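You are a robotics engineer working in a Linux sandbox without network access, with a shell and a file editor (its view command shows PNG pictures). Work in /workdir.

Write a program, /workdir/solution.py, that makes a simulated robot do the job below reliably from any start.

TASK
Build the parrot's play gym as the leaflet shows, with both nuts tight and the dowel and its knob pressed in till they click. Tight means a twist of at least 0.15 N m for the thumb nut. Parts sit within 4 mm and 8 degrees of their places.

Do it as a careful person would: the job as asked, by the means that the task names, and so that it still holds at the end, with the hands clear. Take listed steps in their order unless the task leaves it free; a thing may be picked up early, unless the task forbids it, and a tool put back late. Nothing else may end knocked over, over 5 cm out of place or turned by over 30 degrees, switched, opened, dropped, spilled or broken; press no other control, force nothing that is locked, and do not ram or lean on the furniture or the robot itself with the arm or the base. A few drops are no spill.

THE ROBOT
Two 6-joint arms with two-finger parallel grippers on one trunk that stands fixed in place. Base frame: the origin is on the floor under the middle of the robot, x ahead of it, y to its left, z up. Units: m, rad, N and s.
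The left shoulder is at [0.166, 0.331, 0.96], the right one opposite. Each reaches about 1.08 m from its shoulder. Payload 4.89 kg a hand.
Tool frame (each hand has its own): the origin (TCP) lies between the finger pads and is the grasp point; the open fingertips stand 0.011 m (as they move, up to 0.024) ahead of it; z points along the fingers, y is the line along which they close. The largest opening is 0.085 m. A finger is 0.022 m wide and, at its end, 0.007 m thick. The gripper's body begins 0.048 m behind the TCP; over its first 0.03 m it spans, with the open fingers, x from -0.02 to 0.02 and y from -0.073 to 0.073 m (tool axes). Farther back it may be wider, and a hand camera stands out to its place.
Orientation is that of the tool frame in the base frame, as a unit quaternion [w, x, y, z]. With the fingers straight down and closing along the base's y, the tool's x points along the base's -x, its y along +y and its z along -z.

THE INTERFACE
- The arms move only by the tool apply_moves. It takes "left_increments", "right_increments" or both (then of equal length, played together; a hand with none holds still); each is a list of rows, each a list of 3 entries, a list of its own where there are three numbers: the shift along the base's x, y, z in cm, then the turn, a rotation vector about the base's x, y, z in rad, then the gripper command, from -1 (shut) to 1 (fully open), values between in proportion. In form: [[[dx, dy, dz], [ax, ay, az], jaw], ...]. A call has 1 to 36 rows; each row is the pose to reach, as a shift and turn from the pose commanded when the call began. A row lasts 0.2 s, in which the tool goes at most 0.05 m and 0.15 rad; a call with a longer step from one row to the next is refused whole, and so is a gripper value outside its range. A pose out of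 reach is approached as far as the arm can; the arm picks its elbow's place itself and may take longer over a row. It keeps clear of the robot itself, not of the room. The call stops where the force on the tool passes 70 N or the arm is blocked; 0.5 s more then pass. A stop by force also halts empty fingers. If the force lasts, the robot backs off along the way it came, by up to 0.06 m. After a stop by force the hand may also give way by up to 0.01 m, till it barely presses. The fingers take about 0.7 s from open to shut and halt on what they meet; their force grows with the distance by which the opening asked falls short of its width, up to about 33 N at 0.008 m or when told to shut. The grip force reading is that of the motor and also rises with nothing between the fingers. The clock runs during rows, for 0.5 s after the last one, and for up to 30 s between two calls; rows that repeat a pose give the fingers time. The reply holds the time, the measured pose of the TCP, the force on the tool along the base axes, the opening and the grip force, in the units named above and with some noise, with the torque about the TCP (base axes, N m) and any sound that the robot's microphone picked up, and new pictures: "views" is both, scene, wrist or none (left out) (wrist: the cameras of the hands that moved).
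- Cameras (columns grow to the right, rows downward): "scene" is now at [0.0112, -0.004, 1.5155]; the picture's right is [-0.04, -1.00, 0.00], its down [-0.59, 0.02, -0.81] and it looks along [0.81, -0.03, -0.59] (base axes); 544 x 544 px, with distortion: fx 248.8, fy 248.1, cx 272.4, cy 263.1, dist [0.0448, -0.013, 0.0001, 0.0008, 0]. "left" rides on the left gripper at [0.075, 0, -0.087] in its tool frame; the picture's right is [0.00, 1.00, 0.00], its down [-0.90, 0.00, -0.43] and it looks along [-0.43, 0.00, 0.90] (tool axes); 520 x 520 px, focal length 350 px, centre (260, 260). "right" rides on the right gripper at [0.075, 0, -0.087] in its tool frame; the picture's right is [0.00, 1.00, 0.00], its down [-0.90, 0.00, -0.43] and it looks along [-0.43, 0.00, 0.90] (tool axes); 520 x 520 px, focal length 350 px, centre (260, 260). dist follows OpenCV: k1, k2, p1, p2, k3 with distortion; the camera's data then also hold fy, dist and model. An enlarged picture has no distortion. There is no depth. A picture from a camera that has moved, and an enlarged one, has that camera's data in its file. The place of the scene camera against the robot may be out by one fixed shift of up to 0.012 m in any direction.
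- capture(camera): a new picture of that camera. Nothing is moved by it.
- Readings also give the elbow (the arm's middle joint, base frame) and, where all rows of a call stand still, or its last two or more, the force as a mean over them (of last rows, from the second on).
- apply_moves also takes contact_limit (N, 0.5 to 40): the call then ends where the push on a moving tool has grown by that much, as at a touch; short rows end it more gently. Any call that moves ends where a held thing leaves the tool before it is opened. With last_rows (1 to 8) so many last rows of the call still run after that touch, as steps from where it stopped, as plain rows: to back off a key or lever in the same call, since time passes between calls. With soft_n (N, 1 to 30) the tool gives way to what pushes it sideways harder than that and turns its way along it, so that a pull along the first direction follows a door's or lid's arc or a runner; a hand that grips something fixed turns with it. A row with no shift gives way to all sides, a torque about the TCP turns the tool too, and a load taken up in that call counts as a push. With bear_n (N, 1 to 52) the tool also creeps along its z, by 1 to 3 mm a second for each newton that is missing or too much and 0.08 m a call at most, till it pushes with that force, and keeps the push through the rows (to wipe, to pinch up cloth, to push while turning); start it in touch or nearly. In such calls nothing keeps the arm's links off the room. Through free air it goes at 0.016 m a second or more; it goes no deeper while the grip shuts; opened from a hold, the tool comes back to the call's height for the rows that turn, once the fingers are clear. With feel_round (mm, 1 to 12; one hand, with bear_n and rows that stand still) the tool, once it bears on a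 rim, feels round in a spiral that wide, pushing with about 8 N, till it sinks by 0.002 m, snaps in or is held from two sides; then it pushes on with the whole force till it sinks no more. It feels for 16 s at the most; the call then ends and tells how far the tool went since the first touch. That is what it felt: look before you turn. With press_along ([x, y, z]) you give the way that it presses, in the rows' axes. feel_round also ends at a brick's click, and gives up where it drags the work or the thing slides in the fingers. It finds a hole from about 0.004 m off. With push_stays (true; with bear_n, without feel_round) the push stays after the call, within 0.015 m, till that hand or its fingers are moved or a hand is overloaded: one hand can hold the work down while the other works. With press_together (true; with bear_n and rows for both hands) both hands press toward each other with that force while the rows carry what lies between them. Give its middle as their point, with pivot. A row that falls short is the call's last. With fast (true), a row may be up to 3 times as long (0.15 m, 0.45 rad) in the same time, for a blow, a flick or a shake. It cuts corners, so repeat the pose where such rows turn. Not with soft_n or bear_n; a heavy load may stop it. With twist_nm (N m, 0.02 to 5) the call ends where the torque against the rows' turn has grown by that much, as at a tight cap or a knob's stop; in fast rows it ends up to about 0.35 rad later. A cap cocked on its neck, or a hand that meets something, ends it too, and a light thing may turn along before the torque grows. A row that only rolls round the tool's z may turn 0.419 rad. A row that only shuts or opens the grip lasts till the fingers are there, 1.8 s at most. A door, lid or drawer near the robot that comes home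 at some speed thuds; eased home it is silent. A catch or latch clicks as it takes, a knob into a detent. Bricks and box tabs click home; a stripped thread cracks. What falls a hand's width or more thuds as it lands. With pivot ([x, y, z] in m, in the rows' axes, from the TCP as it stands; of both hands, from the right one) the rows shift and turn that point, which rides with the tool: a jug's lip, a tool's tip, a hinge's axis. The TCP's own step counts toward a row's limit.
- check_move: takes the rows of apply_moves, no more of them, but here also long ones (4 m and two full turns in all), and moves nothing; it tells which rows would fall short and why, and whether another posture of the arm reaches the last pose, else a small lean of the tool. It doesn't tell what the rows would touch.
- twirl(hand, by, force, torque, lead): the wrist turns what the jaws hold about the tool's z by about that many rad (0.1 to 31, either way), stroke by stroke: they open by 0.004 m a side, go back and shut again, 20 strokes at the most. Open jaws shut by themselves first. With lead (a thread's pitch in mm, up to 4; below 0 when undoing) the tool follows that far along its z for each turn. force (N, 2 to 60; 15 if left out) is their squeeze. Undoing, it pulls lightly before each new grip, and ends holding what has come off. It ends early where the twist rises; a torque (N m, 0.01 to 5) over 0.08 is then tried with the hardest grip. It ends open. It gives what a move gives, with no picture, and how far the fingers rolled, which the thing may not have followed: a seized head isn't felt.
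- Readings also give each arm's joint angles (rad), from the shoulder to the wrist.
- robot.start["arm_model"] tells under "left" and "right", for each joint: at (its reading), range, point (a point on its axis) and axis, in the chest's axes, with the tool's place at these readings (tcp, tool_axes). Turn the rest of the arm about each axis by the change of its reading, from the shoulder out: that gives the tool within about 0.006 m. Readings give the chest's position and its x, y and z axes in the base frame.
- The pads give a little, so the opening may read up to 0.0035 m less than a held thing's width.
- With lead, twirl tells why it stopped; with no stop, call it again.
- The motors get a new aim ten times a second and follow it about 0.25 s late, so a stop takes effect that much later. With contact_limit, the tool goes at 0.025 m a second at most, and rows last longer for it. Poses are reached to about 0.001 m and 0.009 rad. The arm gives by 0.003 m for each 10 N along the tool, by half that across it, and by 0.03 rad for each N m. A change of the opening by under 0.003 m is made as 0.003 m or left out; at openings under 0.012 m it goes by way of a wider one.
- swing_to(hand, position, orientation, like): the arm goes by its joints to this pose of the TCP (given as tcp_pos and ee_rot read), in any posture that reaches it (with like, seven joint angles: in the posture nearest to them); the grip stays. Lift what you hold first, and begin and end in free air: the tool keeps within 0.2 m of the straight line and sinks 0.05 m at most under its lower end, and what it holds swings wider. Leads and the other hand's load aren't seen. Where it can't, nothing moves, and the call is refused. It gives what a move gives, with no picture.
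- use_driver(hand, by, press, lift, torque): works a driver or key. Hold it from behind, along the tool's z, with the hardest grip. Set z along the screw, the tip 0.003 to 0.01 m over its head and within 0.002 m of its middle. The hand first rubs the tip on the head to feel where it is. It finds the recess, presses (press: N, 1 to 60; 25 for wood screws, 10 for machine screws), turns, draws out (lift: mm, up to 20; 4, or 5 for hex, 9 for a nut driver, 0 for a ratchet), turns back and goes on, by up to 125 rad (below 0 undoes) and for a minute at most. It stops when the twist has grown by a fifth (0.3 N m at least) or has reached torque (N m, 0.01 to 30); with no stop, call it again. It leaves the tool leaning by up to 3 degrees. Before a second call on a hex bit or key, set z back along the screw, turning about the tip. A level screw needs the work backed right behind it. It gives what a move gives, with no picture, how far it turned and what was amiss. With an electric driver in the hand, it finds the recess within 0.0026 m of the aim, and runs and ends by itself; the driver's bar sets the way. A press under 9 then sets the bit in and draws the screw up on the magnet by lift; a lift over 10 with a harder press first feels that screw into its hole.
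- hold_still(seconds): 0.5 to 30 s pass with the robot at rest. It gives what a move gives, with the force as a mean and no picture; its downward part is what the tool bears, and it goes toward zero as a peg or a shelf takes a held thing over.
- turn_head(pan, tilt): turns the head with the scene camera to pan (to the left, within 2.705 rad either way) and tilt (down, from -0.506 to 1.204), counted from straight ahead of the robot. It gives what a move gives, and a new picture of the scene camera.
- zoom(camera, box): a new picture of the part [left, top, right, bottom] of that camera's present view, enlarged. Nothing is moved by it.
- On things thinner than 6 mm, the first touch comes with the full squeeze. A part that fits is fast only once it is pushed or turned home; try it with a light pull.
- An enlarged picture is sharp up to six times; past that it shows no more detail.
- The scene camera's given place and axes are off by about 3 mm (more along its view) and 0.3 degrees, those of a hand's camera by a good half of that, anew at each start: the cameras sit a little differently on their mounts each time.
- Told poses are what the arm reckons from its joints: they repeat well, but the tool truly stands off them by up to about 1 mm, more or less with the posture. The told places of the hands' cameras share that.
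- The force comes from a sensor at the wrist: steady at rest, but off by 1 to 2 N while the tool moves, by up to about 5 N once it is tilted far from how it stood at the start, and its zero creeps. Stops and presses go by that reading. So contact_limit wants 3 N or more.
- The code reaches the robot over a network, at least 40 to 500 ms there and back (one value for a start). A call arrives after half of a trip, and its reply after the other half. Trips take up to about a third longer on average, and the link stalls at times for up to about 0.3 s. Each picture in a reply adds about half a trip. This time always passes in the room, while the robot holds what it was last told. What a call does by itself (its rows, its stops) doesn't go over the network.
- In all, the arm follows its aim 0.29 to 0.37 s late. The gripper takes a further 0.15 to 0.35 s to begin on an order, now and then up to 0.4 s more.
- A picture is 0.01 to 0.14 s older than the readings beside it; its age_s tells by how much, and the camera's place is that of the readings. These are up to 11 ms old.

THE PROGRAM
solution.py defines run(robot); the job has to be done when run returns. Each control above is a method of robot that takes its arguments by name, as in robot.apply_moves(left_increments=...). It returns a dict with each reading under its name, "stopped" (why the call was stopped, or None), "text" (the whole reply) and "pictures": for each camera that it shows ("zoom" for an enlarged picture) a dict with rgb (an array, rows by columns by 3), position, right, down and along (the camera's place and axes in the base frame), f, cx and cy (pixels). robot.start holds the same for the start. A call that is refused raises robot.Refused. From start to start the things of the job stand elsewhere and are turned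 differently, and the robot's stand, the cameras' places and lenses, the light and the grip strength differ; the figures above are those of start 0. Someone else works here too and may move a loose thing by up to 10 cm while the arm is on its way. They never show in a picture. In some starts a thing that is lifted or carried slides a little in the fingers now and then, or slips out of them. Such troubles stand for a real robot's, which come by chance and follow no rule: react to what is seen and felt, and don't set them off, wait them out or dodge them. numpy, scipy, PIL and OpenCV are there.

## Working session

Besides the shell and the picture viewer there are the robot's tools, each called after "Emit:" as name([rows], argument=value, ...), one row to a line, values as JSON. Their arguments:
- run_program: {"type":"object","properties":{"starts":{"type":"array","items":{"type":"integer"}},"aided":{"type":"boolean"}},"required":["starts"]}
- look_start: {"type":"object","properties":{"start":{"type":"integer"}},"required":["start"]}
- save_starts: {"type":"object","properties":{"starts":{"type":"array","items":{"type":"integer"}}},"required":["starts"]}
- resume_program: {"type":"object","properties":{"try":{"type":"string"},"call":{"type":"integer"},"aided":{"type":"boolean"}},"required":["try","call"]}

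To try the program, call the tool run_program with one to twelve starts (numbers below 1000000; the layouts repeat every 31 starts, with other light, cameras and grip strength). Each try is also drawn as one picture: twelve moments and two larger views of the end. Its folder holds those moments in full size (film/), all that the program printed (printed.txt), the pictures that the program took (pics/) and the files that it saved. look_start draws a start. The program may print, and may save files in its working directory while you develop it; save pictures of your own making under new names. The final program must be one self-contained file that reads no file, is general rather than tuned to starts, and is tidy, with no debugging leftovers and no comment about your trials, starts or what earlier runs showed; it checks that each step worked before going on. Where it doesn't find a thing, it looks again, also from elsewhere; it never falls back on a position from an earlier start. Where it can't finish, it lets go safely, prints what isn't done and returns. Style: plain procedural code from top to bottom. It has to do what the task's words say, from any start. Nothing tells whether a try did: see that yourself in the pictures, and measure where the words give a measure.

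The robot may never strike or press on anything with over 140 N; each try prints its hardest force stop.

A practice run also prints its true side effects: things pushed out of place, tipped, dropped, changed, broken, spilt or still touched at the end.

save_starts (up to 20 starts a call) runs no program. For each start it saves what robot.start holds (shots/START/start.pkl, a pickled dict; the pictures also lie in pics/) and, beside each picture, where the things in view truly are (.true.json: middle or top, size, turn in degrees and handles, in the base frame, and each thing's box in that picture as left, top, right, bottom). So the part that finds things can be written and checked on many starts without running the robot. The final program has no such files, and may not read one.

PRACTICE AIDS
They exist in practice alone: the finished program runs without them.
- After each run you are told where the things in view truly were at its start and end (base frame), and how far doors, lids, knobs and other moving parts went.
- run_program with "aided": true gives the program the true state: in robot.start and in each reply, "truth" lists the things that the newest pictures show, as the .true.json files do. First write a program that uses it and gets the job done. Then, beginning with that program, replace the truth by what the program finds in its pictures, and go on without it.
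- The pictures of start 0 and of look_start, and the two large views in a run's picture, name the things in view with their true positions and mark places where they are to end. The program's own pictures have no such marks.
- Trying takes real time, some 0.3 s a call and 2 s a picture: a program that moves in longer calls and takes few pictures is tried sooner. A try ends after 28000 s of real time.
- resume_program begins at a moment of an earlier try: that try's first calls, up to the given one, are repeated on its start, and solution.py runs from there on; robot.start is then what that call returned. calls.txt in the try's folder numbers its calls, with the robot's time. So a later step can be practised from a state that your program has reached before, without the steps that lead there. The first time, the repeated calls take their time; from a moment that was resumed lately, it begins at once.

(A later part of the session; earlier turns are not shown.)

```bash
cd /workdir; cat src/85_fitting.py src/50_finding.py
```

```text
# ---------------------------------------------------------------- building in

def short_of_seat(name):
    return THINGS[name]["T"][2, 3] - seat_pose(name)[2, 3]


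def bear_down(hand, force, **options):
    """Push straight down with this force."""
    play(hand, [JOB["aim"][hand]] * 7, bear_n=force, press_along=[0, 0, -1], **options)


def ease_off(hand):
    """Take the push off again: the arm's aim has crept on beyond the tool while it pushed."""
    for _ in range(5):
        push = reading(hand, "wrist_force")[2] - JOB["free force"][hand]
        if push > 14:
            bear_down(hand, 6)
        elif push > 2:
            play(hand, [shifted(JOB["aim"][hand], Z * push * 0.5 * MM)] * 2)
    JOB["aim"][hand] = tool(hand)


def touch(hand, T):
    """Set the shut fingertips down on what is expected under them at the tool pose T."""
    set_jaw(hand, 0.0)
    travel(hand, shifted(T, Z * LIFT_OFF))
    feel_along(hand, line(tool(hand), shifted(T, -0.01 * Z), 0.002), 5)


def drag(name):
    """Slide the part under the fingertips to where it can be gripped; False if there is no way to."""
    plan = plan_drag(name)
    if plan is None:
        return False
    hand, poses, T = plan
    touch(hand, poses[0])
    THINGS[name].update(T=T, doubt=True)
    sunk = Z * (tool(hand) - poses[0])[2, 3]
    play(hand, [shifted(U, sunk) for U in poses], bear_n=5, press_along=[0, 0, -1])
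    ease_off(hand)
    go_straight(hand, shifted(tool(hand), Z * LIFT_OFF))
    take_stock()
    return True


def press_home(hand, forces):
    """Push down ever harder until a click is heard."""
    for force in forces:
        if not JOB["clicked"]:
            bear_down(hand, force)
    ease_off(hand)


def press_top(name):
    """Press on the part's top with the shut fingertips, held as upright as the reach allows."""
    thing, others = THINGS[name], solids([name, *THINGS[name]["mates"]])
    for hand, T in fingertip_poses([apply(thing["T"], thing["shape"]["high"] * Z)], 0.0):
        if lean(T) > 145 and hand_room(hand, shifted(T, -0.012 * Z), 0.0, others, 0.004) >= 0.004:
            touch(hand, T)
            press_home(hand, (25, 40, 52))
            go_straight(hand, shifted(T, Z * LIFT_OFF))
            return


def swing_limits(hand, name, T, opening):
    """How far (rad) the tool can swing about the nut's axis from the pose T, clockwise and back."""
    others, axis, limits = solids([name]), seat_pose(name)[:3, 3], []
    for way in (-1, 1):
        angle = 0.0
        while angle < 2.0:
            U = turned(T, way * (angle + 0.06) * Z, axis)
            if posture(hand, U)["stretch"] > MAX_STRETCH - 0.008 or hand_room(hand, U, opening, others, 2 * MM) < LEAST_ROOM:
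                break
            angle += 0.06
        limits.append(way * angle)
    return limits


def arc(T, axis, start, end, step=0.12):
    return [turned(T, angle * Z, axis) for angle in np.linspace(start, end, int(abs(end - start) / step) + 2)[1:]]


def tighten(hand, name):
    """Run the held nut down its stud, stroke by stroke, until it bears a twist; False if it never does."""
    thing, opening = THINGS[name], THINGS[name]["width"] + FINGER_GAP
    axis, T = seat_pose(name)[:3, 3], tool(hand)
    grip = shifted(T, -Z * max(0.0, short_of_seat(name) - 2 * MM))
    end, start = swing_limits(hand, name, grip, opening)
    angle, turns = 0.0, 0.0
    for _ in range(int(10 * 2 * np.pi / (start - end)) if start - end > 0.3 else 0):
        stopped = play(hand, arc(T, axis, angle, end), twist_nm=NUT_TWIST)
        reached = turn_between(T, tool(hand))[2]
        if stopped:
            reached -= 0.1
            play(hand, arc(T, axis, reached + 0.1, reached, 0.03) + [turned(T, reached * Z, axis)] * 2)
        twist = reading(hand, "wrist_torque")[2]
        turns += (angle - reached) / (2 * np.pi)
        thing.update(hand=None, T=seat_pose(name, max(0.0, thing["stop"] - turns * MM)))
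        set_jaw(hand, opening)
        if stopped and twist - reading(hand, "wrist_torque")[2] > NUT_TWIST - 0.03:
            return True
        T, angle = grip, start
        glide(hand, arc(T, axis, reached, start))
        set_jaw(hand, 0.0)
        thing.update(hand=hand, in_hand=inverse(tool(hand)) @ thing["T"])
        check_hold(hand)
    return False


def thread_on(hand, name):
    """Find the dowel's tip with the held part's bore, trying round about if need be; False if it isn't found."""
    thing = THINGS[name]
    heights = thing["entry"] - np.arange(-3 * MM, min(12 * MM, thing["entry"] - thing["stop"]), 1.3 * MM)
    for offset in [0 * X, *lathe([(3 * MM, 0)], 6)]:
        poses = [shifted(seat_pose(name, height), offset) @ inverse(thing["in_hand"]) for height in heights]
        if feel_along(hand, line(tool(hand), poses[0], 0.003) + poses, 5):
            bear_down(hand, 8)
            ease_off(hand)
        if short_of_seat(name) < thing["entry"] - 4 * MM:
            return True
        go_straight(hand, shifted(tool(hand), Z * 0.005))
    return False


def work_in(hand, name):
    """Lower the lined-up part to its seat, feeling for the way in if it is held up; False if it stays out."""
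    thing = THINGS[name]
    enough, top, threaded = thing["stop"] + 1.5 * MM, thing["entry"] + HOVER, "dowel" in thing["mates"]
    if threaded:
        if not thread_on(hand, name):
            return False
        top = short_of_seat(name)
    lower(hand, name, functools.partial(seat_pose, name), top, thing["entry"], 5)
    if short_of_seat(name) > enough:
        bear_down(hand, 10)
    if short_of_seat(name) > enough and not threaded:
        bear_down(hand, 12, feel_round=4)
    ease_off(hand)
    return short_of_seat(name) < max(enough, thing["entry"] - 5 * MM)


def press_dowel(hand):
    """Press the held dowel home; hard only if the fingers have room to slide down to its collar."""
    thing, T = THINGS["dowel"], tool(hand)
    fingertips = apply(T, hand_shapes(in_mm(thing["width"]))[0]["cloud"])[:, 2].min()
    low = shifted(T, Z * (seat_pose("dowel")[2, 3] + 0.004 - fingertips))
    backed = in_reach(hand, low) and hand_room(hand, low, thing["width"], solids(), LEAST_ROOM) >= LEAST_ROOM
    press_home(hand, (18, 30, 42, 52) if backed else (16,))


def insert(name):
    """Bring the held part to its seat."""
    thing, hand = THINGS[name], THINGS[name]["hand"]
    JOB["clicked"] = False
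    line_up(hand, name, functools.partial(seat_pose, name), thing["entry"] + HOVER, True)
    if not work_in(hand, name):
        out = shifted(tool(hand), Z * max(0.0, thing["entry"] + HOVER - short_of_seat(name)))
        if not feel_along(hand, line(tool(hand), out, 0.004), 18):
            raise Mishap(f"the {name} does not go in")


def make_fast(name):
    """Tighten or press home the part that is at its seat, if it is of that kind, and let go of it."""
    thing, hand = THINGS[name], THINGS[name]["hand"]
    if thing["kind"] == "nut":
        if hand is None:
            thing["T"], seat = seat_pose(name, max(0.0, short_of_seat(name))), dict(seat_site(name), lift=0.0)
            plan = choose_grip(seat, seat)
            if not (plan and take(name, plan)):
                raise Mishap(f"there is no grip for turning the {name}")
            hand = plan["hand"]
        thing["fast"] = tighten(hand, name)
    if hand:
        if thing["kind"] == "dowel":
            press_dowel(hand)
        thing.update(T=seat_pose(name, max(0.0, short_of_seat(name))), on="base")
        let_go(hand, name)
    if thing["kind"] in ("dowel", "knob"):
        if not JOB["clicked"]:
            press_top(name)
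        thing["fast"] = JOB["clicked"]


# ---------------------------------------------------------------- taking pictures

TINTS = {"table": (0, 0), "wood": (0.37, -0.17), "red": (1.1, 0.07), "yellow": (0.33, -0.66), "green": (-0.3, -0.35),
         "blue": (-0.16, 0.62), "purple": (0.52, 0.68), "orange": (0.76, -0.45),
         "grey": (0.19, 0.12)}       # log(red / green) and log(blue / green), less those of the table top


def told_pose(picture):
    axes = np.c_[picture["right"], picture["down"], picture["along"]]
    return pose(picture["position"], Rotation.from_matrix(axes).as_rotvec())


def as_view(camera, picture):
    view = dict(camera=camera, rgb=picture["rgb"], f=picture["f"], told=told_pose(picture), before=[],
                centre=np.array([picture["cx"], picture["cy"]]) - 0.5)
    view["T"] = view["told"] @ JOB["correction"][camera]
    if camera in HANDS:
        view["tool"] = view["told"] @ inverse(JOB["mount"][camera])
        pads, body = hand_shapes(in_mm(reading(camera, "opening")), False)
        view["before"] = [(pads, view["tool"], 1.2 * MM), (body, view["tool"], 1.5 * MM)]
    return view


def lens(camera, T=None):
    """The camera's whole view, without a picture; for a hand's camera, as from the tool pose T."""
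    picture = JOB["lens"][camera]
    view = as_view(camera, picture)
    if camera in HANDS:
        T = tool(camera) if T is None else T
        view.update(T=T @ JOB["mount"][camera] @ JOB["correction"][camera],
                    before=[(shape, T, grow) for shape, _, grow in view["before"]])
    return view


def look(camera, points=None, margin=0.012):
    """A picture of these points, enlarged as far as they allow."""
    whole = lens(camera)
    size = whole["rgb"].shape[0]
    if points is None:
        return as_view(camera, call("capture", camera=camera)["pictures"][camera])
    pixels, depth = project(whole, points)
    pad = margin * whole["f"] / np.median(depth)
    low, high = np.clip(pixels.min(0) - pad, 0, size), np.clip(pixels.max(0) + pad, 0, size)
    width = int(np.clip((high - low).max(), size / 5.5, size - 2))
    left, top = np.clip((low + high - width) / 2, 0, size - width).astype(int).tolist()
    return as_view(camera, call("zoom", camera=camera, box=[left, top, left + width, top + width])["pictures"]["zoom"])


def viewpoint(hand, target, distance, yaw, pitch):
    """The tool pose from which the hand's camera has the target just clear of the fingers."""
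    T = pointing((0, 0, 0), yaw, pitch)
    return shifted(T, target - apply(T @ JOB["mount"][hand], distance * unit([0, -0.12, 1])))


def tints(view):
    """The index into TINTS of each pixel, and its brightness against the table's."""
    if "tints" not in view:
        logs = np.log(blurred(view, 0.7)[0] + 4)
        values = np.dstack([logs[..., 0] - logs[..., 1], logs[..., 2] - logs[..., 1], logs.max(2)])
        green = (values[..., 0] < -0.08) & (values[..., 0] > -0.4) & (values[..., 1] < 0.03) & (values[..., 1] > -0.3)
        if green.mean() > 0.12 or view["camera"] not in JOB["table tint"]:
            JOB["table tint"][view["camera"]] = np.median(values[green], 0) if green.any() else [-0.2, -0.13, 4.55]
        values -= JOB["table tint"][view["camera"]]
        apart = np.stack([np.hypot(values[..., 0] - a, values[..., 1] - b) for a, b in TINTS.values()])
        view["tints"], view["off tint"] = (apart.argmin(0), values[..., 2]), apart.min(0)
    return view["tints"]


def painted(view, colour, within=9.0):
    """Which pixels have this colour."""
    index, light = tints(view)
    mask = index == list(TINTS).index("grey" if colour in ("white", "steel") else colour)
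    mask &= view["off tint"] < within
    if colour == "white":
        return mask & (light > 0.3)
    return mask & (light > -0.75) if colour == "steel" else mask


def silhouette(view, shape, T):
    mask = np.zeros(view["rgb"].shape[:2], np.uint8)
    for corners in shape["corners"]:
        pixels, depth = project(view, apply(T, corners))
        if depth.min() > 0.02:
            cv2.fillConvexPoly(mask, cv2.convexHull(np.round(pixels).astype(np.int32)), 1)
    return mask > 0


def colour_share(view, thing, T, others):
    """How much of the thing is in sight at this pose, and how much of that has its colour."""
    points = apply(T, 0.85 * thing["shape"]["skin"] + 0.15 * thing["shape"]["cores"])
    points = points[::1 + len(points) // 300]
    seen = in_sight(view, points, others)
    if not seen.any():
        return 0.0, 0.0
    u, v = np.round(project(view, points[seen])[0]).astype(int).T
    return seen.mean(), painted(view, thing["colour"])[v, u].mean()


# ---------------------------------------------------------------- finding things

def resting(thing, upright_only=False):
    """The ways in which the thing can lie on a level at the origin, with the turn that repeats each."""
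    ways = []
    for T, period in KINDS[thing["kind"]]["rests"][:1 if upright_only else None]:
        cloud = apply(T, thing["shape"]["cloud"])
        ways.append((shifted(T, [*-(cloud.min(0) + cloud.max(0))[:2] / 2, -cloud[:, 2].min()]), period))
    return ways


def level_under(points):
    """The height of the table, or of the board that lies on it, at these places."""
    level = np.full(np.shape(points)[:-1], JOB["table"])
    for board in map(THINGS.get, BOARDS):
        if board["T"] is not None:
            high = shapes()[board["kind"]]["high"]
            over = (np.abs(apply(inverse(board["T"]), points)[..., :2]) < high[:2]).all(-1)
            level = np.where(over, JOB["table"] + high[2], level)
    return level


def likeness(name, T, view, moves=FLAT_MOVES, trust=None):
    """Fit the thing from this pose; returns the pose and how well the picture bears it out (0 to 1)."""
    thing, others = THINGS[name], solids([name])
    others = [solid for solid in others if solid[0]["size"] > 0.06
              or np.linalg.norm(apply(solid[1], solid[0]["middle"]) - apply(T, thing["shape"]["middle"])) > 0.012]
    T, share, count = refine(thing["shape"], T, [view], moves, others, trust)
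    in_view, coloured = colour_share(view, thing, T, others)
    if count < 15 or in_view < 0.2:
        return T, 0.0
    return T, share * min(1.0, coloured / KINDS[thing["kind"]]["tinted"]) * min(1.0, 0.6 + in_view)


def patches(view, name):
    """The largest patches of pixels that have the thing's colour and that nothing else accounts for."""
    thing = THINGS[name]
    mask = painted(view, thing["colour"])
    for other_name, known in THINGS.items():
        alike = known["colour"] == thing["colour"] or known["kind"] in ("leaflet", "cup", "nut")
        if other_name != name and known["T"] is not None and alike:
            covered = cv2.dilate(silhouette(view, known["shape"], known["T"]).astype(np.uint8), np.ones((7, 7))) > 0
            if thing["last"] is not None and other_name in BOARDS:
                covered &= ~view.get("changed", covered)
            mask = mask & ~covered
    mask = cv2.morphologyEx(mask.astype(np.uint8), cv2.MORPH_OPEN, np.ones((3, 3)))
    _, labels, stats, _ = cv2.connectedComponentsWithStats(cv2.morphologyEx(mask, cv2.MORPH_CLOSE, np.ones((5, 5))))
    return [np.argwhere(labels == label)[:, ::-1] for label in 1 + np.argsort(-stats[1:, 4])[:8]]


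def find_in(view, name):
    """Search the whole view for a thing; returns the likeliest pose and its likeness for each patch and way to rest."""
    thing, others, found = THINGS[name], solids([name]), []
    shape = thing["shape"]
    for pixels in patches(view, name):
        level = level_under(on_level(view, pixels.mean(0), JOB["table"] + 0.025))
        for rest, period in resting(thing, thing["last"] is None):
            spots = on_level(view, pixels, level + apply(rest, shape["middle"])[2])
            middle = (spots.min(0) + spots.max(0)) / 2
            scale = view["f"] / project(view, middle)[1]
            if not on_table(middle) or len(pixels) < 0.12 * KINDS[thing["kind"]]["area"] * (scale * MM) ** 2:
                continue
            extent = np.ptp(spots, axis=0)[:2] / 2
            spans = np.minimum(np.abs(extent.max() - shape["size"]) + 0.15 * shape["size"] + 0.008, 0.2) * np.ones(2)
            step = float(np.clip(shape["size"] / 25, 1.5 * MM, 4 * MM))
            yaws = np.arange(0, period, np.degrees(2 * step / shape["size"])) if period else [0]
            guesses = [pose([*middle[:2], level]) @ spin(Z, yaw) @ rest for yaw in yaws]
            fits = [likeness(name, refine(shape, T, [view], FLAT_MOVES, others, reaches=(2 * step / MM, step / MM))[0], view)
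                    for T in search(shape, guesses, view, MOVES[:2], spans, step, others)]
            found += [likeliest(fits)]
    return found


def likeliest(fits):
    """The best of some (pose, likeness) pairs."""
    return max(fits, key=lambda fit: fit[1], default=(None, 0.0))


def on_table(point, margin=0.0):
    return cv2.pointPolygonTest(JOB["table outline"], (float(point[0]), float(point[1])), True) > margin
```

```bash
cd /workdir; cat src/40_motion.py src/60_survey.py
```

```text
# ---------------------------------------------------------------- the arms

def call(action, **arguments):
    reply = getattr(JOB["robot"], action)(**arguments)
    if "left_tcp_pos" in reply:
        JOB["reading"] = reply
    JOB["clicked"] |= any(sound in str(reply.get("heard")) for sound in ("click", "snap"))
    return reply


def other(hand):
    return HANDS[hand == "left"]


def reading(hand, what):
    return np.array(JOB["reading"][f"{hand}_{what}"], float)


def tool(hand):
    w, x, y, z = reading(hand, "ee_rot")
    return pose(reading(hand, "tcp_pos"), Rotation.from_quat([x, y, z, w]).as_rotvec())


def pointing(xyz, yaw=0.0, pitch=0.0):
    """A tool pose with the fingers down, tipped forward by pitch and swung left by yaw (degrees)."""
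    return pose(xyz) @ spin(Z, yaw) @ spin(Y, 180 - pitch)


PARKED = {"left": pointing((0.42, 0.55, 1.12)), "right": pointing((0.42, -0.55, 1.12))}


def wrist_frame(hand, place, fingers):
    """For tool places and finger directions: the wrist's middle, the arm's plane and its fifth axis."""
    side = 1 if hand == "left" else -1
    wrist = place - 0.242 * fingers
    dx, dy = wrist[..., 0] - 0.06, wrist[..., 1] - 0.42 * side
    angle = np.arctan2(dy, dx) + side * np.arcsin(np.minimum(0.134 / np.hypot(dx, dy), 1))
    across = np.stack([-np.sin(angle), np.cos(angle), 0 * angle], -1)
    return wrist, across, unit(np.cross(fingers, across))


def posture(hand, T):
    """How the arm stands at tool poses T: its stretch, its last joint and where its links lie."""
    side = 1 if hand == "left" else -1
    fingers, back = T[..., :3, 2], -T[..., :3, 0]
    wrist, across, fifth = wrist_frame(hand, T[..., :3, 3], fingers)
    shoulder, knuckle = np.array([0.06, 0.42 * side, 0.96]), wrist - 0.1 * fifth
    span = knuckle + 0.134 * side * across - shoulder
    stretch = np.linalg.norm(span, axis=-1)
    roll = np.arctan2((np.cross(fifth, back) * fingers).sum(-1), (fifth * back).sum(-1))
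    on_span = (stretch ** 2 + 0.425 ** 2 - 0.392 ** 2) / (2 * stretch)
    elbow = (shoulder + unit(span) * on_span[..., None]
             + unit(np.cross(span, across)) * np.sqrt(np.maximum(0.425 ** 2 - on_span ** 2, 0))[..., None])
    forearm = unit(shoulder + span - elbow)
    fit = ((stretch > 0.24) & (np.abs((fingers * across).sum(-1)) < 0.88) & (np.abs(roll) < 2.97)
           & ((forearm * fifth).sum(-1) > -0.75) & ((forearm * fingers).sum(-1) > -0.6))
    return dict(stretch=np.where(fit, stretch, 9.0), roll=roll,
                chain=[wrist + 0.09 * fingers, wrist, knuckle, shoulder + span, elbow])


def in_reach(hand, T):
    return posture(hand, T)["stretch"] < MAX_STRETCH


def rolled(hand, place, fingers, roll):
    """The tool pose with this place, finger direction and angle of the last joint."""
    fifth = wrist_frame(hand, place, fingers)[2]
    x = -(fifth * np.cos(roll) + np.cross(fingers, fifth) * np.sin(roll))
    return frame(x, np.cross(fingers, x), fingers, place)


def gap_between(A, B):
    """The distance between two poses, in rows."""
    return max(np.linalg.norm(A[:3, 3] - B[:3, 3]) / 0.04, np.linalg.norm(turn_between(A, B)) / 0.13)


def line(A, B, step=0.04):
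    """Poses on the straight way from A to B, A left out."""
    shift, turn = B[:3, 3] - A[:3, 3], turn_between(A, B)
    count = int(max(np.linalg.norm(shift) / step, gap_between(A, B))) + 1
    return [shifted(turned(A, turn * k / count, A[:3, 3]), shift * k / count) for k in range(1, count + 1)]


def sweep(hand, A, B):
    """Poses from A to B, A left out, with the last joint turning evenly and so within its range."""
    rolls = [posture(hand, T)["roll"] for T in (A, B)]
    count = int(max(gap_between(A, B), abs(rolls[1] - rolls[0]) / 0.13)) + 1
    while True:
        poses = [rolled(hand, A[:3, 3] * (1 - t) + B[:3, 3] * t, unit(A[:3, 2] * (1 - t) + B[:3, 2] * t),
                        rolls[0] * (1 - t) + rolls[1] * t) for t in np.arange(1, count + 1) / count]
        worst = max(map(gap_between, [A] + poses, poses))
        if worst < 1.1 or count > 150:
            return poses
        count = int(count * worst) + 1


def held_by(hand):
    return next((name for name, thing in THINGS.items() if thing["hand"] == hand), None)


def check_hold(hand, stopped=None):
    """Bring the held thing's pose up to date; if it has left the fingers, say so."""
    name = held_by(hand)
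    if name is None:
        return
    thing = THINGS[name]
    thing["T"] = tool(hand) @ thing["in_hand"]
    if reading(hand, "opening") < 0.45 * thing["width"] or "left the tool" in (stopped or ""):
        thing.update(hand=None, last=thing["T"], T=None, on=None)
        JOB["jaw"][hand] = 0.0
        raise Mishap(f"the {name} has slipped out of the fingers")


def play(hand, poses, **options):
    """Run through tool poses; returns why the arm stopped early, or None."""
    jaw = float(np.clip(2 * JOB["jaw"][hand] / FULL_OPENING - 1, -1, 1))
    if gap_between(JOB["aim"][hand], poses[0]) > 1.1:
        poses = line(JOB["aim"][hand], poses[0]) + poses[1:]
    for first in range(0, len(poses), 35):
        aim, part = JOB["aim"][hand], poses[first:first + 35]
        rows = [[(100 * (T[:3, 3] - aim[:3, 3])).tolist(), turn_between(aim, T).tolist(), jaw] for T in part]
        reply = call("apply_moves", **{hand + "_increments": rows}, **options)
        JOB["aim"][hand] = tool(hand) if reply["stopped"] else part[-1]
        check_hold(hand, reply["stopped"])
        if reply["stopped"]:
            return reply["stopped"]
    return None


def glide(hand, poses):
    """Run through poses in free air and come to rest at the last."""
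    JOB["aim"][hand] = tool(hand)
    stopped = play(hand, poses + poses[-1:])
    if stopped:
        raise Mishap(f"the {hand} arm was stopped: {stopped}")
    JOB["free force"][hand] = reading(hand, "wrist_force")[2]


def go_straight(hand, T, step=0.02):
    glide(hand, line(tool(hand), T, step))


def set_jaw(hand, opening):
    JOB["jaw"][hand] = opening
    play(hand, [JOB["aim"][hand]])


# ---------------------------------------------------------------- clearance and routes

def solids(skip=()):
    """All that stands about, as (shape, pose, margin)."""
    return [(thing["shape"], thing["T"], 0.0) for name, thing in THINGS.items()
            if thing["T"] is not None and thing["hand"] is None and name not in skip]


def settle(name, T):
    """Give a thing its new pose; what stands on it goes along."""
    change = T @ inverse(THINGS[name]["T"])
    for thing in THINGS.values():
        if thing["on"] == name and thing["T"] is not None:
            thing["T"] = change @ thing["T"]
    THINGS[name]["T"] = T


def near_depth(shape, T, points, limit):
    """How far the nearest of the points lies outside the shape, up to a limit."""
    points = (points - T[:3, 3]) @ T[:3, :3]
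    points = points[((points > shape["low"] - limit) & (points < shape["high"] + limit)).all(1)]
    return min(limit, depth_outside(shape, points).min()) if len(points) else limit


def room(shape, T, others, limit):
    """The shape's clearance from the other solids, up to a limit."""
    skin, middle = apply(T, shape["skin"]), apply(T, shape["middle"])
    low, high = skin.min(0) - limit, skin.max(0) + limit
    for solid, U, _ in others:
        if np.linalg.norm(apply(U, solid["middle"]) - middle) < shape["size"] + solid["size"] + limit:
            cloud = apply(U, solid["cloud"])
            if (cloud.max(0) > low).all() and (cloud.min(0) < high).all():
                limit = near_depth(solid, U, skin, limit)
                if limit > 0:
                    limit = near_depth(shape, T, apply(U, solid["skin"]), limit)
                if limit <= 0:
                    break
    return limit


def link_balls(hand, T):
    chain = posture(hand, T)["chain"]
    return np.vstack([np.linspace(a, b, 8 if b is chain[-1] else 3) for a, b in zip(chain, chain[1:])])


def hand_room(hand, T, opening, others, limit=0.02, load=None):
    """The clearance of the arm, the hand and its load (shape, pose in the hand) at the tool pose T."""
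    balls = link_balls(hand, T)
    other_arm = np.vstack([link_balls(other(hand), PARKED[other(hand)]), PARKED[other(hand)][:3, 3]])
    limit = min(limit, balls[:, 2].min() - LINK_RADIUS - JOB["table"],
                balls[:, 1].min() - LINK_RADIUS - JOB["right end"],
                np.linalg.norm(balls[:, None] - other_arm, axis=2).min() - 3 * LINK_RADIUS)
    for shape, U, _ in others:
        if np.linalg.norm(balls - apply(U, shape["middle"]), axis=1).min() < shape["size"] + LINK_RADIUS + limit:
            limit = near_depth(shape, U, balls, limit + LINK_RADIUS) - LINK_RADIUS
    pads, body = hand_shapes(in_mm(opening))
    for shape, U in [(pads, T), (body, T)] + ([(load[0], T @ load[1])] if load else []):
        if limit > 0:
            limit = room(shape, U, others, limit)
    return min(limit, apply(T, body["cloud"])[:, 2].min() - JOB["table"] + 2 * MM)


def drawn_in(hand, T):
    """The pose T, drawn towards the shoulder as far as its reach asks."""
    towards = unit([0.06 - T[0, 3], (0.42 if hand == "left" else -0.42) - T[1, 3], 0])
    for distance in np.arange(0, 0.3, 0.01):
        if posture(hand, shifted(T, towards * distance))["stretch"] < MAX_STRETCH - 0.01:
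            return shifted(T, towards * distance)
    return T


def route(hand, goal):
    """Poses that lead to the goal clear of all that is known, or None."""
    start, others, name = tool(hand), solids(), held_by(hand)
    load = (THINGS[name]["shape"], THINGS[name]["in_hand"]) if name else None
    opening = float(reading(hand, "opening"))

    def spare(T, limit):
        floor = [apply(T @ U, shape["cloud"])[:, 2].min() - JOB["table"]
                 for shape, U in [(hand_shapes(0)[0], np.eye(4))] + ([load] if load else [])]
        return min(hand_room(hand, T, opening, others, limit, load), *floor)

    ends = [(T[:3, 3], spare(T, 0.02) - 1.5 * MM) for T in (start, goal)]
    most = max(MAX_STRETCH + 0.005, posture(hand, start)["stretch"] + 0.002)

    def clear(poses):
        if posture(hand, np.array(poses))["stretch"].max() > most:
            return False
        dense = [T for A, B in zip([start] + poses, poses) for T in line(A, B, 0.015)]
        for k in np.argsort(np.arange(len(dense)) * 0.618 % 1):
            need = min(0.016, *[own + 0.1 * np.linalg.norm(dense[k][:3, 3] - end) for end, own in ends])
            if spare(dense[k], 0.017) < need:
                return False
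        return True

    def raised(T, z):
        return drawn_in(hand, shifted(T, Z * max(0.0, z - T[2, 3])))

    lowest = min(start[2, 3], goal[2, 3])
    plans = [[]] + [[raised(start, z), raised(goal, z)] for z in np.arange(lowest + 0.02, 1.22, 0.03)]
    luck = np.random.default_rng(0)
    for _ in range(80):
        a, b = [raised(shifted(T, luck.uniform([-0.12, -0.08, 0], [0.02, 0.08, 0])), T[2, 3] + luck.uniform(0, 0.25))
                for T in (start, goal)]
        middle = pointing((a[:3, 3] + b[:3, 3]) / 2 + luck.uniform([-0.2, -0.1, 0], [0, 0.1, 0.1]), 0, 20)
        plans.append([a, drawn_in(hand, middle), b] if luck.random() < 0.4 else [a, b])
    joins = [line] * bool(load) + [functools.partial(sweep, hand)]      # on a line, the load stays level
    for plan, join in itertools.product(plans, joins):
        stops = [start] + plan + [goal]
        poses = [T for A, B in zip(stops, stops[1:]) if gap_between(A, B) > 1e-3 or B is goal for T in join(A, B)]
        if clear(poses):
            return poses
    return None


def travel(hand, goal):
    if goal is not PARKED[hand]:
        park(other(hand))
    poses = route(hand, goal)
    if poses is None:
        raise Mishap(f"the {hand} arm finds no clear way")
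    glide(hand, poses)


def park(hand):
    if gap_between(tool(hand), PARKED[hand]) > 0.5:
        travel(hand, PARKED[hand])


# ---------------------------------------------------------------- the first look round

def add_thing(name, kind_name, colour, shape=None, **more):
    THINGS[name] = dict(kind=kind_name, colour=colour, shape=shape or shapes()[kind_name], T=None, last=None,
                        hand=None, on="rack" if name in RACK_PLACES else None, done=False, fast=False, doubt=False,
                        sought=False, **more)


def set_up(robot):
    JOB.clear()
    THINGS.clear()
    start = robot.start
    JOB.update({"robot": robot, "reading": start, "lens": start["pictures"], "table": TABLE_GUESS, "table tint": {},
                "correction": {camera: np.eye(4) for camera in CAMERAS}, "right end": -2.0, "clicked": False,
                "free force": {}})
    JOB["aim"] = {hand: tool(hand) for hand in HANDS}
    JOB["jaw"] = {hand: FULL_OPENING for hand in HANDS}
    JOB["mount"] = {hand: inverse(tool(hand)) @ told_pose(start["pictures"][hand]) for hand in HANDS}
    add_thing("base", "base", "wood")
    for name, kind_name, colour, seat, mates, entry in leaflet_steps():
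        add_thing(name, kind_name, colour, seat=pose((seat + BASE_TOP * Z) * MM), mates=mates, entry=entry * MM,
                  stop=STOPS.get(kind_name, 0) * MM)
    add_thing("rack", "rack", "wood", loaded_rack())


def largest_patch(mask):
    """The corners of the convex hull of the mask's largest patch, or None."""
    mask = cv2.morphologyEx(mask.astype(np.uint8), cv2.MORPH_OPEN, np.ones((3, 3)))
    patches = cv2.findContours(mask, cv2.RETR_EXTERNAL, cv2.CHAIN_APPROX_SIMPLE)[0]
    return cv2.convexHull(max(patches, key=cv2.contourArea)) if patches else None


def find_table():
    """Find the table top's outline and the leaflet; returns a view of all of it."""
    view = look("scene", box((0.5, 1.4), (-0.8, 0.8), [JOB["table"]]))
    top = painted(view, "table", 0.12) & (tints(view)[1] > -0.7)
    hull = largest_patch(cv2.morphologyEx(top.astype(np.uint8), cv2.MORPH_CLOSE, np.ones((5, 5))))
    if hull is None:
        raise Mishap("no table is in sight")
    JOB["table outline"] = on_level(view, hull[:, 0], JOB["table"])[:, :2].astype(np.float32)
    JOB["right end"] = JOB["table outline"][:, 1].min() - 0.15
    find_leaflet(view)
    return view


def find_leaflet(view):
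    """Enter the leaflet, and the room behind it where its stand is, as a thing to keep clear of."""
    corners = project(view, np.c_[JOB["table outline"], np.full(len(JOB["table outline"]), JOB["table"])])[0]
    over_table = cv2.fillConvexPoly(np.zeros(view["rgb"].shape[:2], np.uint8), corners.astype(np.int32), 1)
    paper = painted(view, "white") & (cv2.erode(over_table, np.ones((11, 11))) > 0)
    hull = largest_patch(cv2.morphologyEx(paper.astype(np.uint8), cv2.MORPH_CLOSE, np.ones((7, 7))))
    if hull is None or cv2.contourArea(hull) < 300:
        return
    spots = on_level(view, hull[:, 0], JOB["table"])
    feet = np.array([spots[(spots @ [2, s, 0]).argmin()] for s in (1, -1)])
    across = unit(feet[1] - feet[0])
    back = np.cross(across, Z)
    T = frame(back, across, Z, feet.mean(0))
    half = np.linalg.norm(feet[1] - feet[0]) / MM / 2 + 8
    add_thing("leaflet", "leaflet", "white", make_shape(
        [slab([(-6, 0), (-6, 8), (150, 275), (260, 275), (260, 0)], (-half, half), [0, 2, 1])], spacing=50, mesh=15))
    THINGS["leaflet"]["T"] = T


def table_tiles():
    """Enlarged scene pictures that cover the table between them."""
    low, high = JOB["table outline"].min(0), JOB["table outline"].max(0)
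    for y in np.linspace(low[1] + 0.24, high[1] - 0.24, 3):
        yield look("scene", box((low[0], high[0] - 0.15), (y - 0.24, y + 0.24), [JOB["table"]]))


def find_board(name, overview):
    """Find the base or the rack, first roughly and then in an enlarged picture."""
    board = THINGS[name]
    for view in itertools.chain([overview], table_tiles()):
        T = likeliest(find_in(view, name))[0]
        if T is not None:
            close = look("scene", apply(T, box((-0.14, 0.14), (-0.18, 0.18), (0, 0.15 if name == "rack" else 0))))
            T, score = likeliest(find_in(close, name))
            if score > 0.3:
                board["T"] = T
                return close
    raise Mishap(f"the {name} is not to be seen")


def rack_pose(name):
    return THINGS["rack"]["T"] @ pose(np.array([*RACK_PLACES[name], RACK_TOP]) * MM)


def loaded_rack():
    """The rack and all that stands in it as one shape."""
    return make_shape([corners / MM for corners in shapes()["rack"]["corners"]]
                      + [corners / MM + [*place, RACK_TOP] for name, place in RACK_PLACES.items()
                         if THINGS[name]["on"] == "rack" for corners in THINGS[name]["shape"]["corners"]], spacing=4, mesh=10)


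def calibrate(views):
    """Fit the base's pose and the cameras' true seats to pictures of the base from several sides."""
    base, others = THINGS["base"], solids(["base"])
    base_moves = MOVES[[0, 1, 2, 5]]
    seat_trust = {camera: [10 * MM if camera == "scene" else 2 * MM] * 3 + [0.005] * 3 for camera in CAMERAS}
    trust = np.r_[[0.1] * 4, np.ravel([seat_trust[camera] for camera in CAMERAS]), [0.3 * MM] * 3 * len(views)]
    amounts, start = np.zeros(len(trust)), base["T"]
    for reach in (4, 2.5, 1.5, 1, 0.7, 0.5):
        terms = []
        for k, view in enumerate(views):
            seat, own = 4 + 6 * CAMERAS.index(view["camera"]), 22 + 3 * k
            axes = np.kron(np.eye(2), view["T"][:3, :3].T)
            if reach == 4:
                edges = outline(base["shape"], view["base"], view, others)
            else:
                edges = outline(base["shape"], base["T"], view, others)
            offsets, sure, slack = edge_terms(view, edges, reach)
            rates = np.zeros((len(offsets), len(trust)))
            rates[:, :4] = edge_rates(view, edges, base_moves, start[:3, 3])
            rates[:, seat:seat + 6] = -edge_rates(view, edges, axes, view["T"][:3, 3])
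            rates[:, own:own + 3] = -edge_rates(view, edges, MOVES[:3], start[:3, 3])
            if reach == 4:
                offsets = offsets + rates[:, :4] @ [*(view["base"] - start)[:3, 3], turn_between(start, view["base"])[2]]
            terms.append((rates, offsets, sure * (0.02 if view["camera"] == "scene" else 0.2), slack * (10 if reach == 4 else 1)))
        amounts += robust_step(*map(np.concatenate, zip(*terms)), trust, amounts)[0]
        base["T"] = moved(start, base_moves, amounts[:4], start[:3, 3])
        for k, camera in enumerate(CAMERAS):
            JOB["correction"][camera] = pose(amounts[4 + 6 * k:7 + 6 * k], amounts[7 + 6 * k:10 + 6 * k])
        for k, view in enumerate(views):
            view["T"] = shifted(view["told"] @ JOB["correction"][view["camera"]], amounts[22 + 3 * k:25 + 3 * k])
    JOB["table"] = base["T"][2, 3]


def view_base(hand):
    """Pictures of the base's near part, with the hand turned several ways."""
    side, base, views = 1 if hand == "left" else -1, THINGS["base"], []
    for yaw, pitch, distance in ((-60, 0, 0.26), (30, 10, 0.2), (130, -25, 0.26), (-20, 15, 0.16)):
        target = apply(base["T"], np.array([-40, 60 * side, BASE_TOP]) * MM)
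        bearing = np.degrees(np.arctan2(target[1] - 0.42 * side, target[0] - 0.06))
        for farther in (0, 0.04, 0.08, 0.12, 0.18):
            T = drawn_in(hand, viewpoint(hand, target, distance + farther, bearing + yaw * side, pitch))
            if in_reach(hand, T) and hand_room(hand, T, FULL_OPENING, solids(), 0.04) >= 0.04 and route(hand, T):
                travel(hand, T)
                view = look(hand)
                T = search(base["shape"], [base["T"]], view, FLAT_MOVES, [0.034, 0.034, 0.004], 2 * MM, solids(["base"]))
                if T:
                    view["base"], share, _ = refine(base["shape"], T[0], [view], MOVES[[0, 1, 2, 5]], solids(["base"]),
                                                    reaches=(4, 2.5, 1.5, 1))
                    views += [view] * bool(share > 0.4)
                break
    return views


def learn_cameras(overview):
    """Learn from the base how the cameras truly sit; False if it wasn't made out or was moved meanwhile."""
    base = THINGS["base"]
    base["T"] = THINGS["rack"]["T"] = None
    first = find_board("base", overview)
    first["base"] = base["T"]
    find_board("rack", overview)
    views = [view_base(hand) for hand in HANDS[::-1]]
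    park("left")
    T, score = likeness("base", base["T"], look("scene", apply(base["T"], base["shape"]["cloud"])))
    if min(map(len, views)) < 2 or score < 0.3 or farthest(base["shape"], T, base["T"]) > MM:
        return False
    calibrate([first] + views[0] + views[1])
    return True


def survey():
    """Find the table, the boards and the parts, and learn how the cameras truly sit."""
    for hand in HANDS:
        above = shifted(tool(hand), Z * max(0.0, PARKED[hand][2, 3] - tool(hand)[2, 3]))
        glide(hand, line(tool(hand), above) + sweep(hand, above, PARKED[hand]))
    JOB["lens"] = dict(JOB["lens"], scene=call("turn_head", pan=0.0, tilt=0.72)["pictures"]["scene"])
    if not any(learn_cameras(find_table()) for _ in range(3)):
        raise Mishap("the hands' cameras do not make out the base")
    rack = THINGS["rack"]
    rack["T"] = None
    find_board("rack", find_table())
    rack["shape"] = shapes()["rack"]
    for name in RACK_PLACES:
        THINGS[name]["T"] = rack_pose(name)
    JOB["tiles"] = list(table_tiles())
    for name in ORDER:
        if THINGS[name]["T"] is None:
            T, score = likeliest([fit for view in JOB["tiles"] for fit in find_in(view, name)])
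            THINGS[name]["T"] = T if score > SURE else None
    for name in ORDER:
        if THINGS[name]["T"] is None:
            locate(name, JOB["tiles"])
    nuts = [THINGS["left nut"], THINGS["right nut"]]
    if all(nut["T"] is not None for nut in nuts) and nuts[0]["T"][1, 3] < nuts[1]["T"][1, 3]:
        nuts[0]["T"], nuts[1]["T"] = nuts[1]["T"], nuts[0]["T"]
```

```bash
cd /workdir; cat dev/x.py dev/grab.py dev/ed.py dev/tr.sh; cat src/20_parts.py | head -95
```

```text
import sys; sys.path.insert(0,'dev')
from replay import *
def env(ck,*dev):
    g={'_CFG':{}}
    for f in sorted(glob.glob('/workdir/src/*.py'))+['dev/rec.py','dev/trace.py',*dev]: exec(compile(open(f).read(),f,'exec'),g)
    things,job,n=pickle.load(open(ck,'rb'))
    folder=ck.split('/ck/')[0]; it=load(folder)
    for t in things.values():
        if t['kind'] in g['shapes'](): t['shape']=g['shapes']()[t['kind']]
    g['THINGS'].update(things); g['JOB'].update(job)
    g['JOB']['reading']=next(r for a,k,r in it[n::-1] if isinstance(r,dict) and 'left_tcp_pos' in r)
    g['JOB']['robot']=g['_Rec'](Replay(folder,n+1)); g['JOB']['n0']=job.get('n0',0)+n
    g['it']=it
    return g
def overlay(g,view,items,box=None,k=3,others=()):
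    im=cv2.resize(view['rgb'][...,::-1].copy(),None,fx=k,fy=k,interpolation=cv2.INTER_CUBIC)
    for (shape,T),col in zip(items,[(255,0,255),(0,255,255),(255,255,0),(0,0,255)]*5):
        for p in g['outline'](shape,T,view,others)['pixels']: cv2.circle(im,tuple(np.round((p*k+(k-1)/2)*16).astype(int)),14,col,-1,cv2.LINE_AA,4)
    if view['camera']!='scene': im=im[::-1,::-1]
    if box: x,y,w,h=box; im=im[y*k:(y+h)*k,x*k:(x+w)*k]
    return im.copy()
def view_of(g,n,n0=0):
    it=g['it']; i=n-n0
    g['JOB']['reading']=next(r for a,k,r in it[i::-1] if isinstance(r,dict) and 'left_tcp_pos' in r)
    return g['as_view'](it[i][1]['camera'],list(dec(it[i][2])['pictures'].values())[0])
"""grab.py run... : replay with the run's own program and keep the state before each measuring step"""
import sys,copy,re; sys.path.insert(0,'dev')
from replay import *
for run in sys.argv[1:]:
    run,_,stop=run.partition(':'); stop=int(stop or 9999)
    src=open(run+'/solution.py').read().replace('_js.load(open("/workdir/dev/cfg.json"))','{}')
    g={'_CFG':{}}; exec(compile(src,'sol','exec'),g); out=[]; R=Replay(run)
    g['_say']=lambda *a: None
    def hook(fn):
        f=g[fn]
        def h(*a,**k):
            if R.i>stop: raise End('enough')
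            name=next((x for x in a if isinstance(x,str) and x in g['THINGS']),None)
            rec=dict(fn=fn,name=name,n=R.i-1,things={n:{k:v for k,v in t.items() if k!='shape' or n=='leaflet'} for n,t in g['THINGS'].items()},
                     job={k:copy.deepcopy(g['JOB'].get(k)) for k in ('correction','table','table tint','table outline','right end','mount','truth')},args=[x for x in a if isinstance(x,(str,np.ndarray))])
            out.append(rec); r=f(*a,**k); rec['result']=r if isinstance(r,(bool,np.bool_)) else None
            rec['after']=name and g['THINGS'][name]['T']
            return r
        g[fn]=h
    for fn in ('sight','fit_in_hand','inspect','fit_mate','fit_base','travel'):
        if fn in g: hook(fn)
    try: g['run'](R)
    except End as e: print(run,e)
    pickle.dump(out,open(run+'/grab.pkl','wb')); print(run,R.i,len(R.items),len(out),flush=True)
def sub(f,a,b):
    f=f if '/' in f else __import__('glob').glob('/workdir/src/%s*'%f)[0]
    s=open(f).read(); assert s.count(a)==1,(f,s.count(a),a); open(f,'w').write(s.replace(a,b))
def redef(f,name,text):
    """replace the top-level function"""
    import re
    f=f if '/' in f else __import__('glob').glob('/workdir/src/%s*'%f)[0]
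    s=open(f).read(); m=re.search(r'^def %s\(.*?(?=^(?:def |@|# ---|[A-Z_]+ =)|\Z)'%name,s,re.S|re.M); assert m,name
    open(f,'w').write(s[:m.start()]+(text.strip('\n')+'\n\n\n' if text.strip() else '')+s[m.end():])
#!/bin/bash
# tr.sh run start [from-pattern] : trace in short
cut -c1-190 runs/$1_start$2/trace.txt | grep -v -e "take True" -e "== checkpoint" -e "sank and bears" | awk -v p="${3:-.}" '$0~p{f=1} f'
# ---------------------------------------------------------------- the kit and the hand (mm)
# A part's frame has z up as it is built in, x towards the back of the gym and y to its left.

POST_HOLES = [(68, 135), (68, -135)]
LADDER_SLOTS = [(-27, 108), (-27, 42)]
DOWEL_HOLE = (-40, -38)
CUP_HOLES = [(6, -118), (-62, -118)]
BASE_TOP = 25
NOTCHES = [(-48 + 32 * k, 27 + 26 * k) for k in range(4)]
RACK_PLACES = {"right post": (-35, 68), "left post": (40, 68), "left ladder side": (0, 12),
               "right ladder side": (0, -42), "dowel": (0, -84)}
RACK_TOP = 21


def base_shape():
    arc = np.radians(np.arange(0, 91, 15))
    rim = [(sx * (84 + 16 * np.cos(a)), sy * (144 + 16 * np.sin(a))) for sx in (1, -1) for sy in (1, -1) for a in arc]
    holes = ([oblong(x, y, 8.15, 8.15) for x, y in POST_HOLES] + [oblong(x, y, 40.25, 6.25) for x, y in LADDER_SLOTS]
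             + [circle(*DOWEL_HOLE, 5.15)] + [circle(x, y, 22.5, 48) for x, y in CUP_HOLES])
    return make_shape([slab(rim, (0, BASE_TOP), [0, 1, 2])],
                      [row for hole in holes for row in mouth(hole, BASE_TOP, 1.4)], mesh=8)


def side_shape():
    pieces = [box((-40, 40), (-6, 6), (-12, 0))]
    for x, z in NOTCHES:
        pieces.append(box((x - 16, x + 16), (-6, 6), (0, z)))
        for s in (1, -1):
            tooth = [(x + s * a, z + b) for a, b in ((16, 0), (7.4, 0), (7.4, 11), (9.4, 13), (16, 13))]
            pieces.append(slab(tooth, (-6, 6), [0, 2, 1]))
    return make_shape(pieces)


def bored(piece, height):
    ring = circle(0, 0, 5.5)
    return make_shape([piece], mouth(ring, height, 1.3) + mouth(ring, 0, 1.3, -1), spacing=2)


@functools.lru_cache(maxsize=None)
def shapes():
    ends = (1, -1)
    bolt_holes = [row for s in ends for z, up in ((18, 1), (0, -1))
                  for row in mouth(circle(0, 135 * s, 3.8, 16), z, 0.05, up)]
    return {
        "base": base_shape(),
        "rack": make_shape([box((-75, 75), (-100, 100), (0, RACK_TOP))], mesh=8),
        "post": make_shape([rounded((-11, 11), (-11, 11), (0, 150), 1.8), box((-8, 8), (-8, 8), (-16, 0)),
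                            lathe([(2.9, 150), (2.9, 175), (1.9, 176)], 16)]),
        "perch": make_shape([rod_y(9, (-118, 118)) + [0, 0, 9]]
                            + [box((-12, 12), (118 * s, 152 * s), (0, 18)) for s in ends], bolt_holes),
        "nut": make_shape([lathe([(8, 0), (8, 5)]), lathe([(14, 5), (14, 16.2), (13.2, 17)])],
                          mouth(circle(0, 0, 3.3, 16), 17, 1.3) + mouth(circle(0, 0, 3.3, 16), 0, 1.3, -1)),
        "side": side_shape(),
        "rung": make_shape([rod_y(7, (-40.5, 40.5))]
                           + [rounded((-9.5, 9.5), sorted((40.5 * s, 56.5 * s)), (-9.5, 9.5), 3) for s in ends],
                           spacing=1.7),
        "dowel": make_shape([lathe([(11, 1), (11, 6.5)]), lathe([(5, 6.5), (5, 117), (3, 119)], 24),
                             lathe([(3.5, -15), (5, -13.5), (5, 1)], 24)],
                            mouth(circle(0, 0, 3)[::-1], 119, 0) + mouth(circle(0, 0, 5)[::-1], 117, 0)),
        "block": bored(box((-15.9, 15.9), (-15.9, 15.9), (0, 18)), 18),
        "hexagon": bored(lathe([(19.8, 0), (19.8, 18)], 6)[:, [1, 0, 2]], 18),
        "wheel": bored(lathe([(18.2, 0), (19, 0.8), (19, 15.2), (18.2, 16)], 48), 16),
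        "knob": make_shape([lathe([(12, 0), (12, 18), (9, 24), (4, 26)])], mouth(circle(0, 0, 5), 0, 1.3, -1), 2),
        "cup": make_shape([lathe([(21.4, 0), (21.9, 0.5), (21.9, 12)], 48), lathe([(21.9, 12), (25, 36)], 48)]),
    }


def reach_of_tips(opening):
    """How far (m) the fingertips stand ahead of the TCP at this opening."""
    return np.sqrt(0.0575 ** 2 - (0.037 - (FULL_OPENING - opening) / 2) ** 2) - 0.033


@functools.lru_cache(maxsize=None)
def hand_shapes(opening_mm, with_camera=True):
    """The two pads, and the rest of the hand with its camera, in the tool frame."""
    y, z = opening_mm / 2, reach_of_tips(opening_mm * MM) / MM
    pads, body = [], []
    for s in (1, -1):
        pads.append(box((-11, 11), (s * y, s * (y + 7)), (z - 37.5, z)))
        body.append(box((-9, 9), (s * (y + 7), s * (y + 13.5)), (z - 40, z - 6)))
        elbow = (60 + 0.17 * opening_mm, -66 - 0.22 * opening_mm)
        lower = slab([(y + 1, z - 38), (y + 14, z - 38), (y + 30, z - 42), (y + 34, z - 50)], (-14, 14), [2, 0, 1])
        upper = slab([(min(y + 1, 7), -78), (y + 1, z - 50), (36, -92), elbow, (elbow[0] - 8, elbow[1] - 8),
                      (y + 34, z - 50)], (-19.5, 19.5), [2, 0, 1])
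        body.append(np.vstack([lower, upper]) * [1, s, 1])
    camera = apply(spin([0, 1, 0], -25.5), box((-14, 14), (-16, 16), (-12, 12))) + [80, 0, -98]
    body += [slab([(-20, -47), (20, -47), (-41, -82), (41, -82), (-37, -101), (37, -101)], (-13, 13), [2, 0, 1]),
             lathe([(38, -100), (38, -150)], 12), box((-55, -30), (-20, 20), (-118, -83)), camera,
             slab([(36, -114), (36, -126), (72, -111), (68, -100)], (-7, 7), [0, 2, 1])]
    return make_shape(pads, spacing=50, mesh=5), make_shape(body if with_camera else body[:-2], spacing=50, mesh=10)
```

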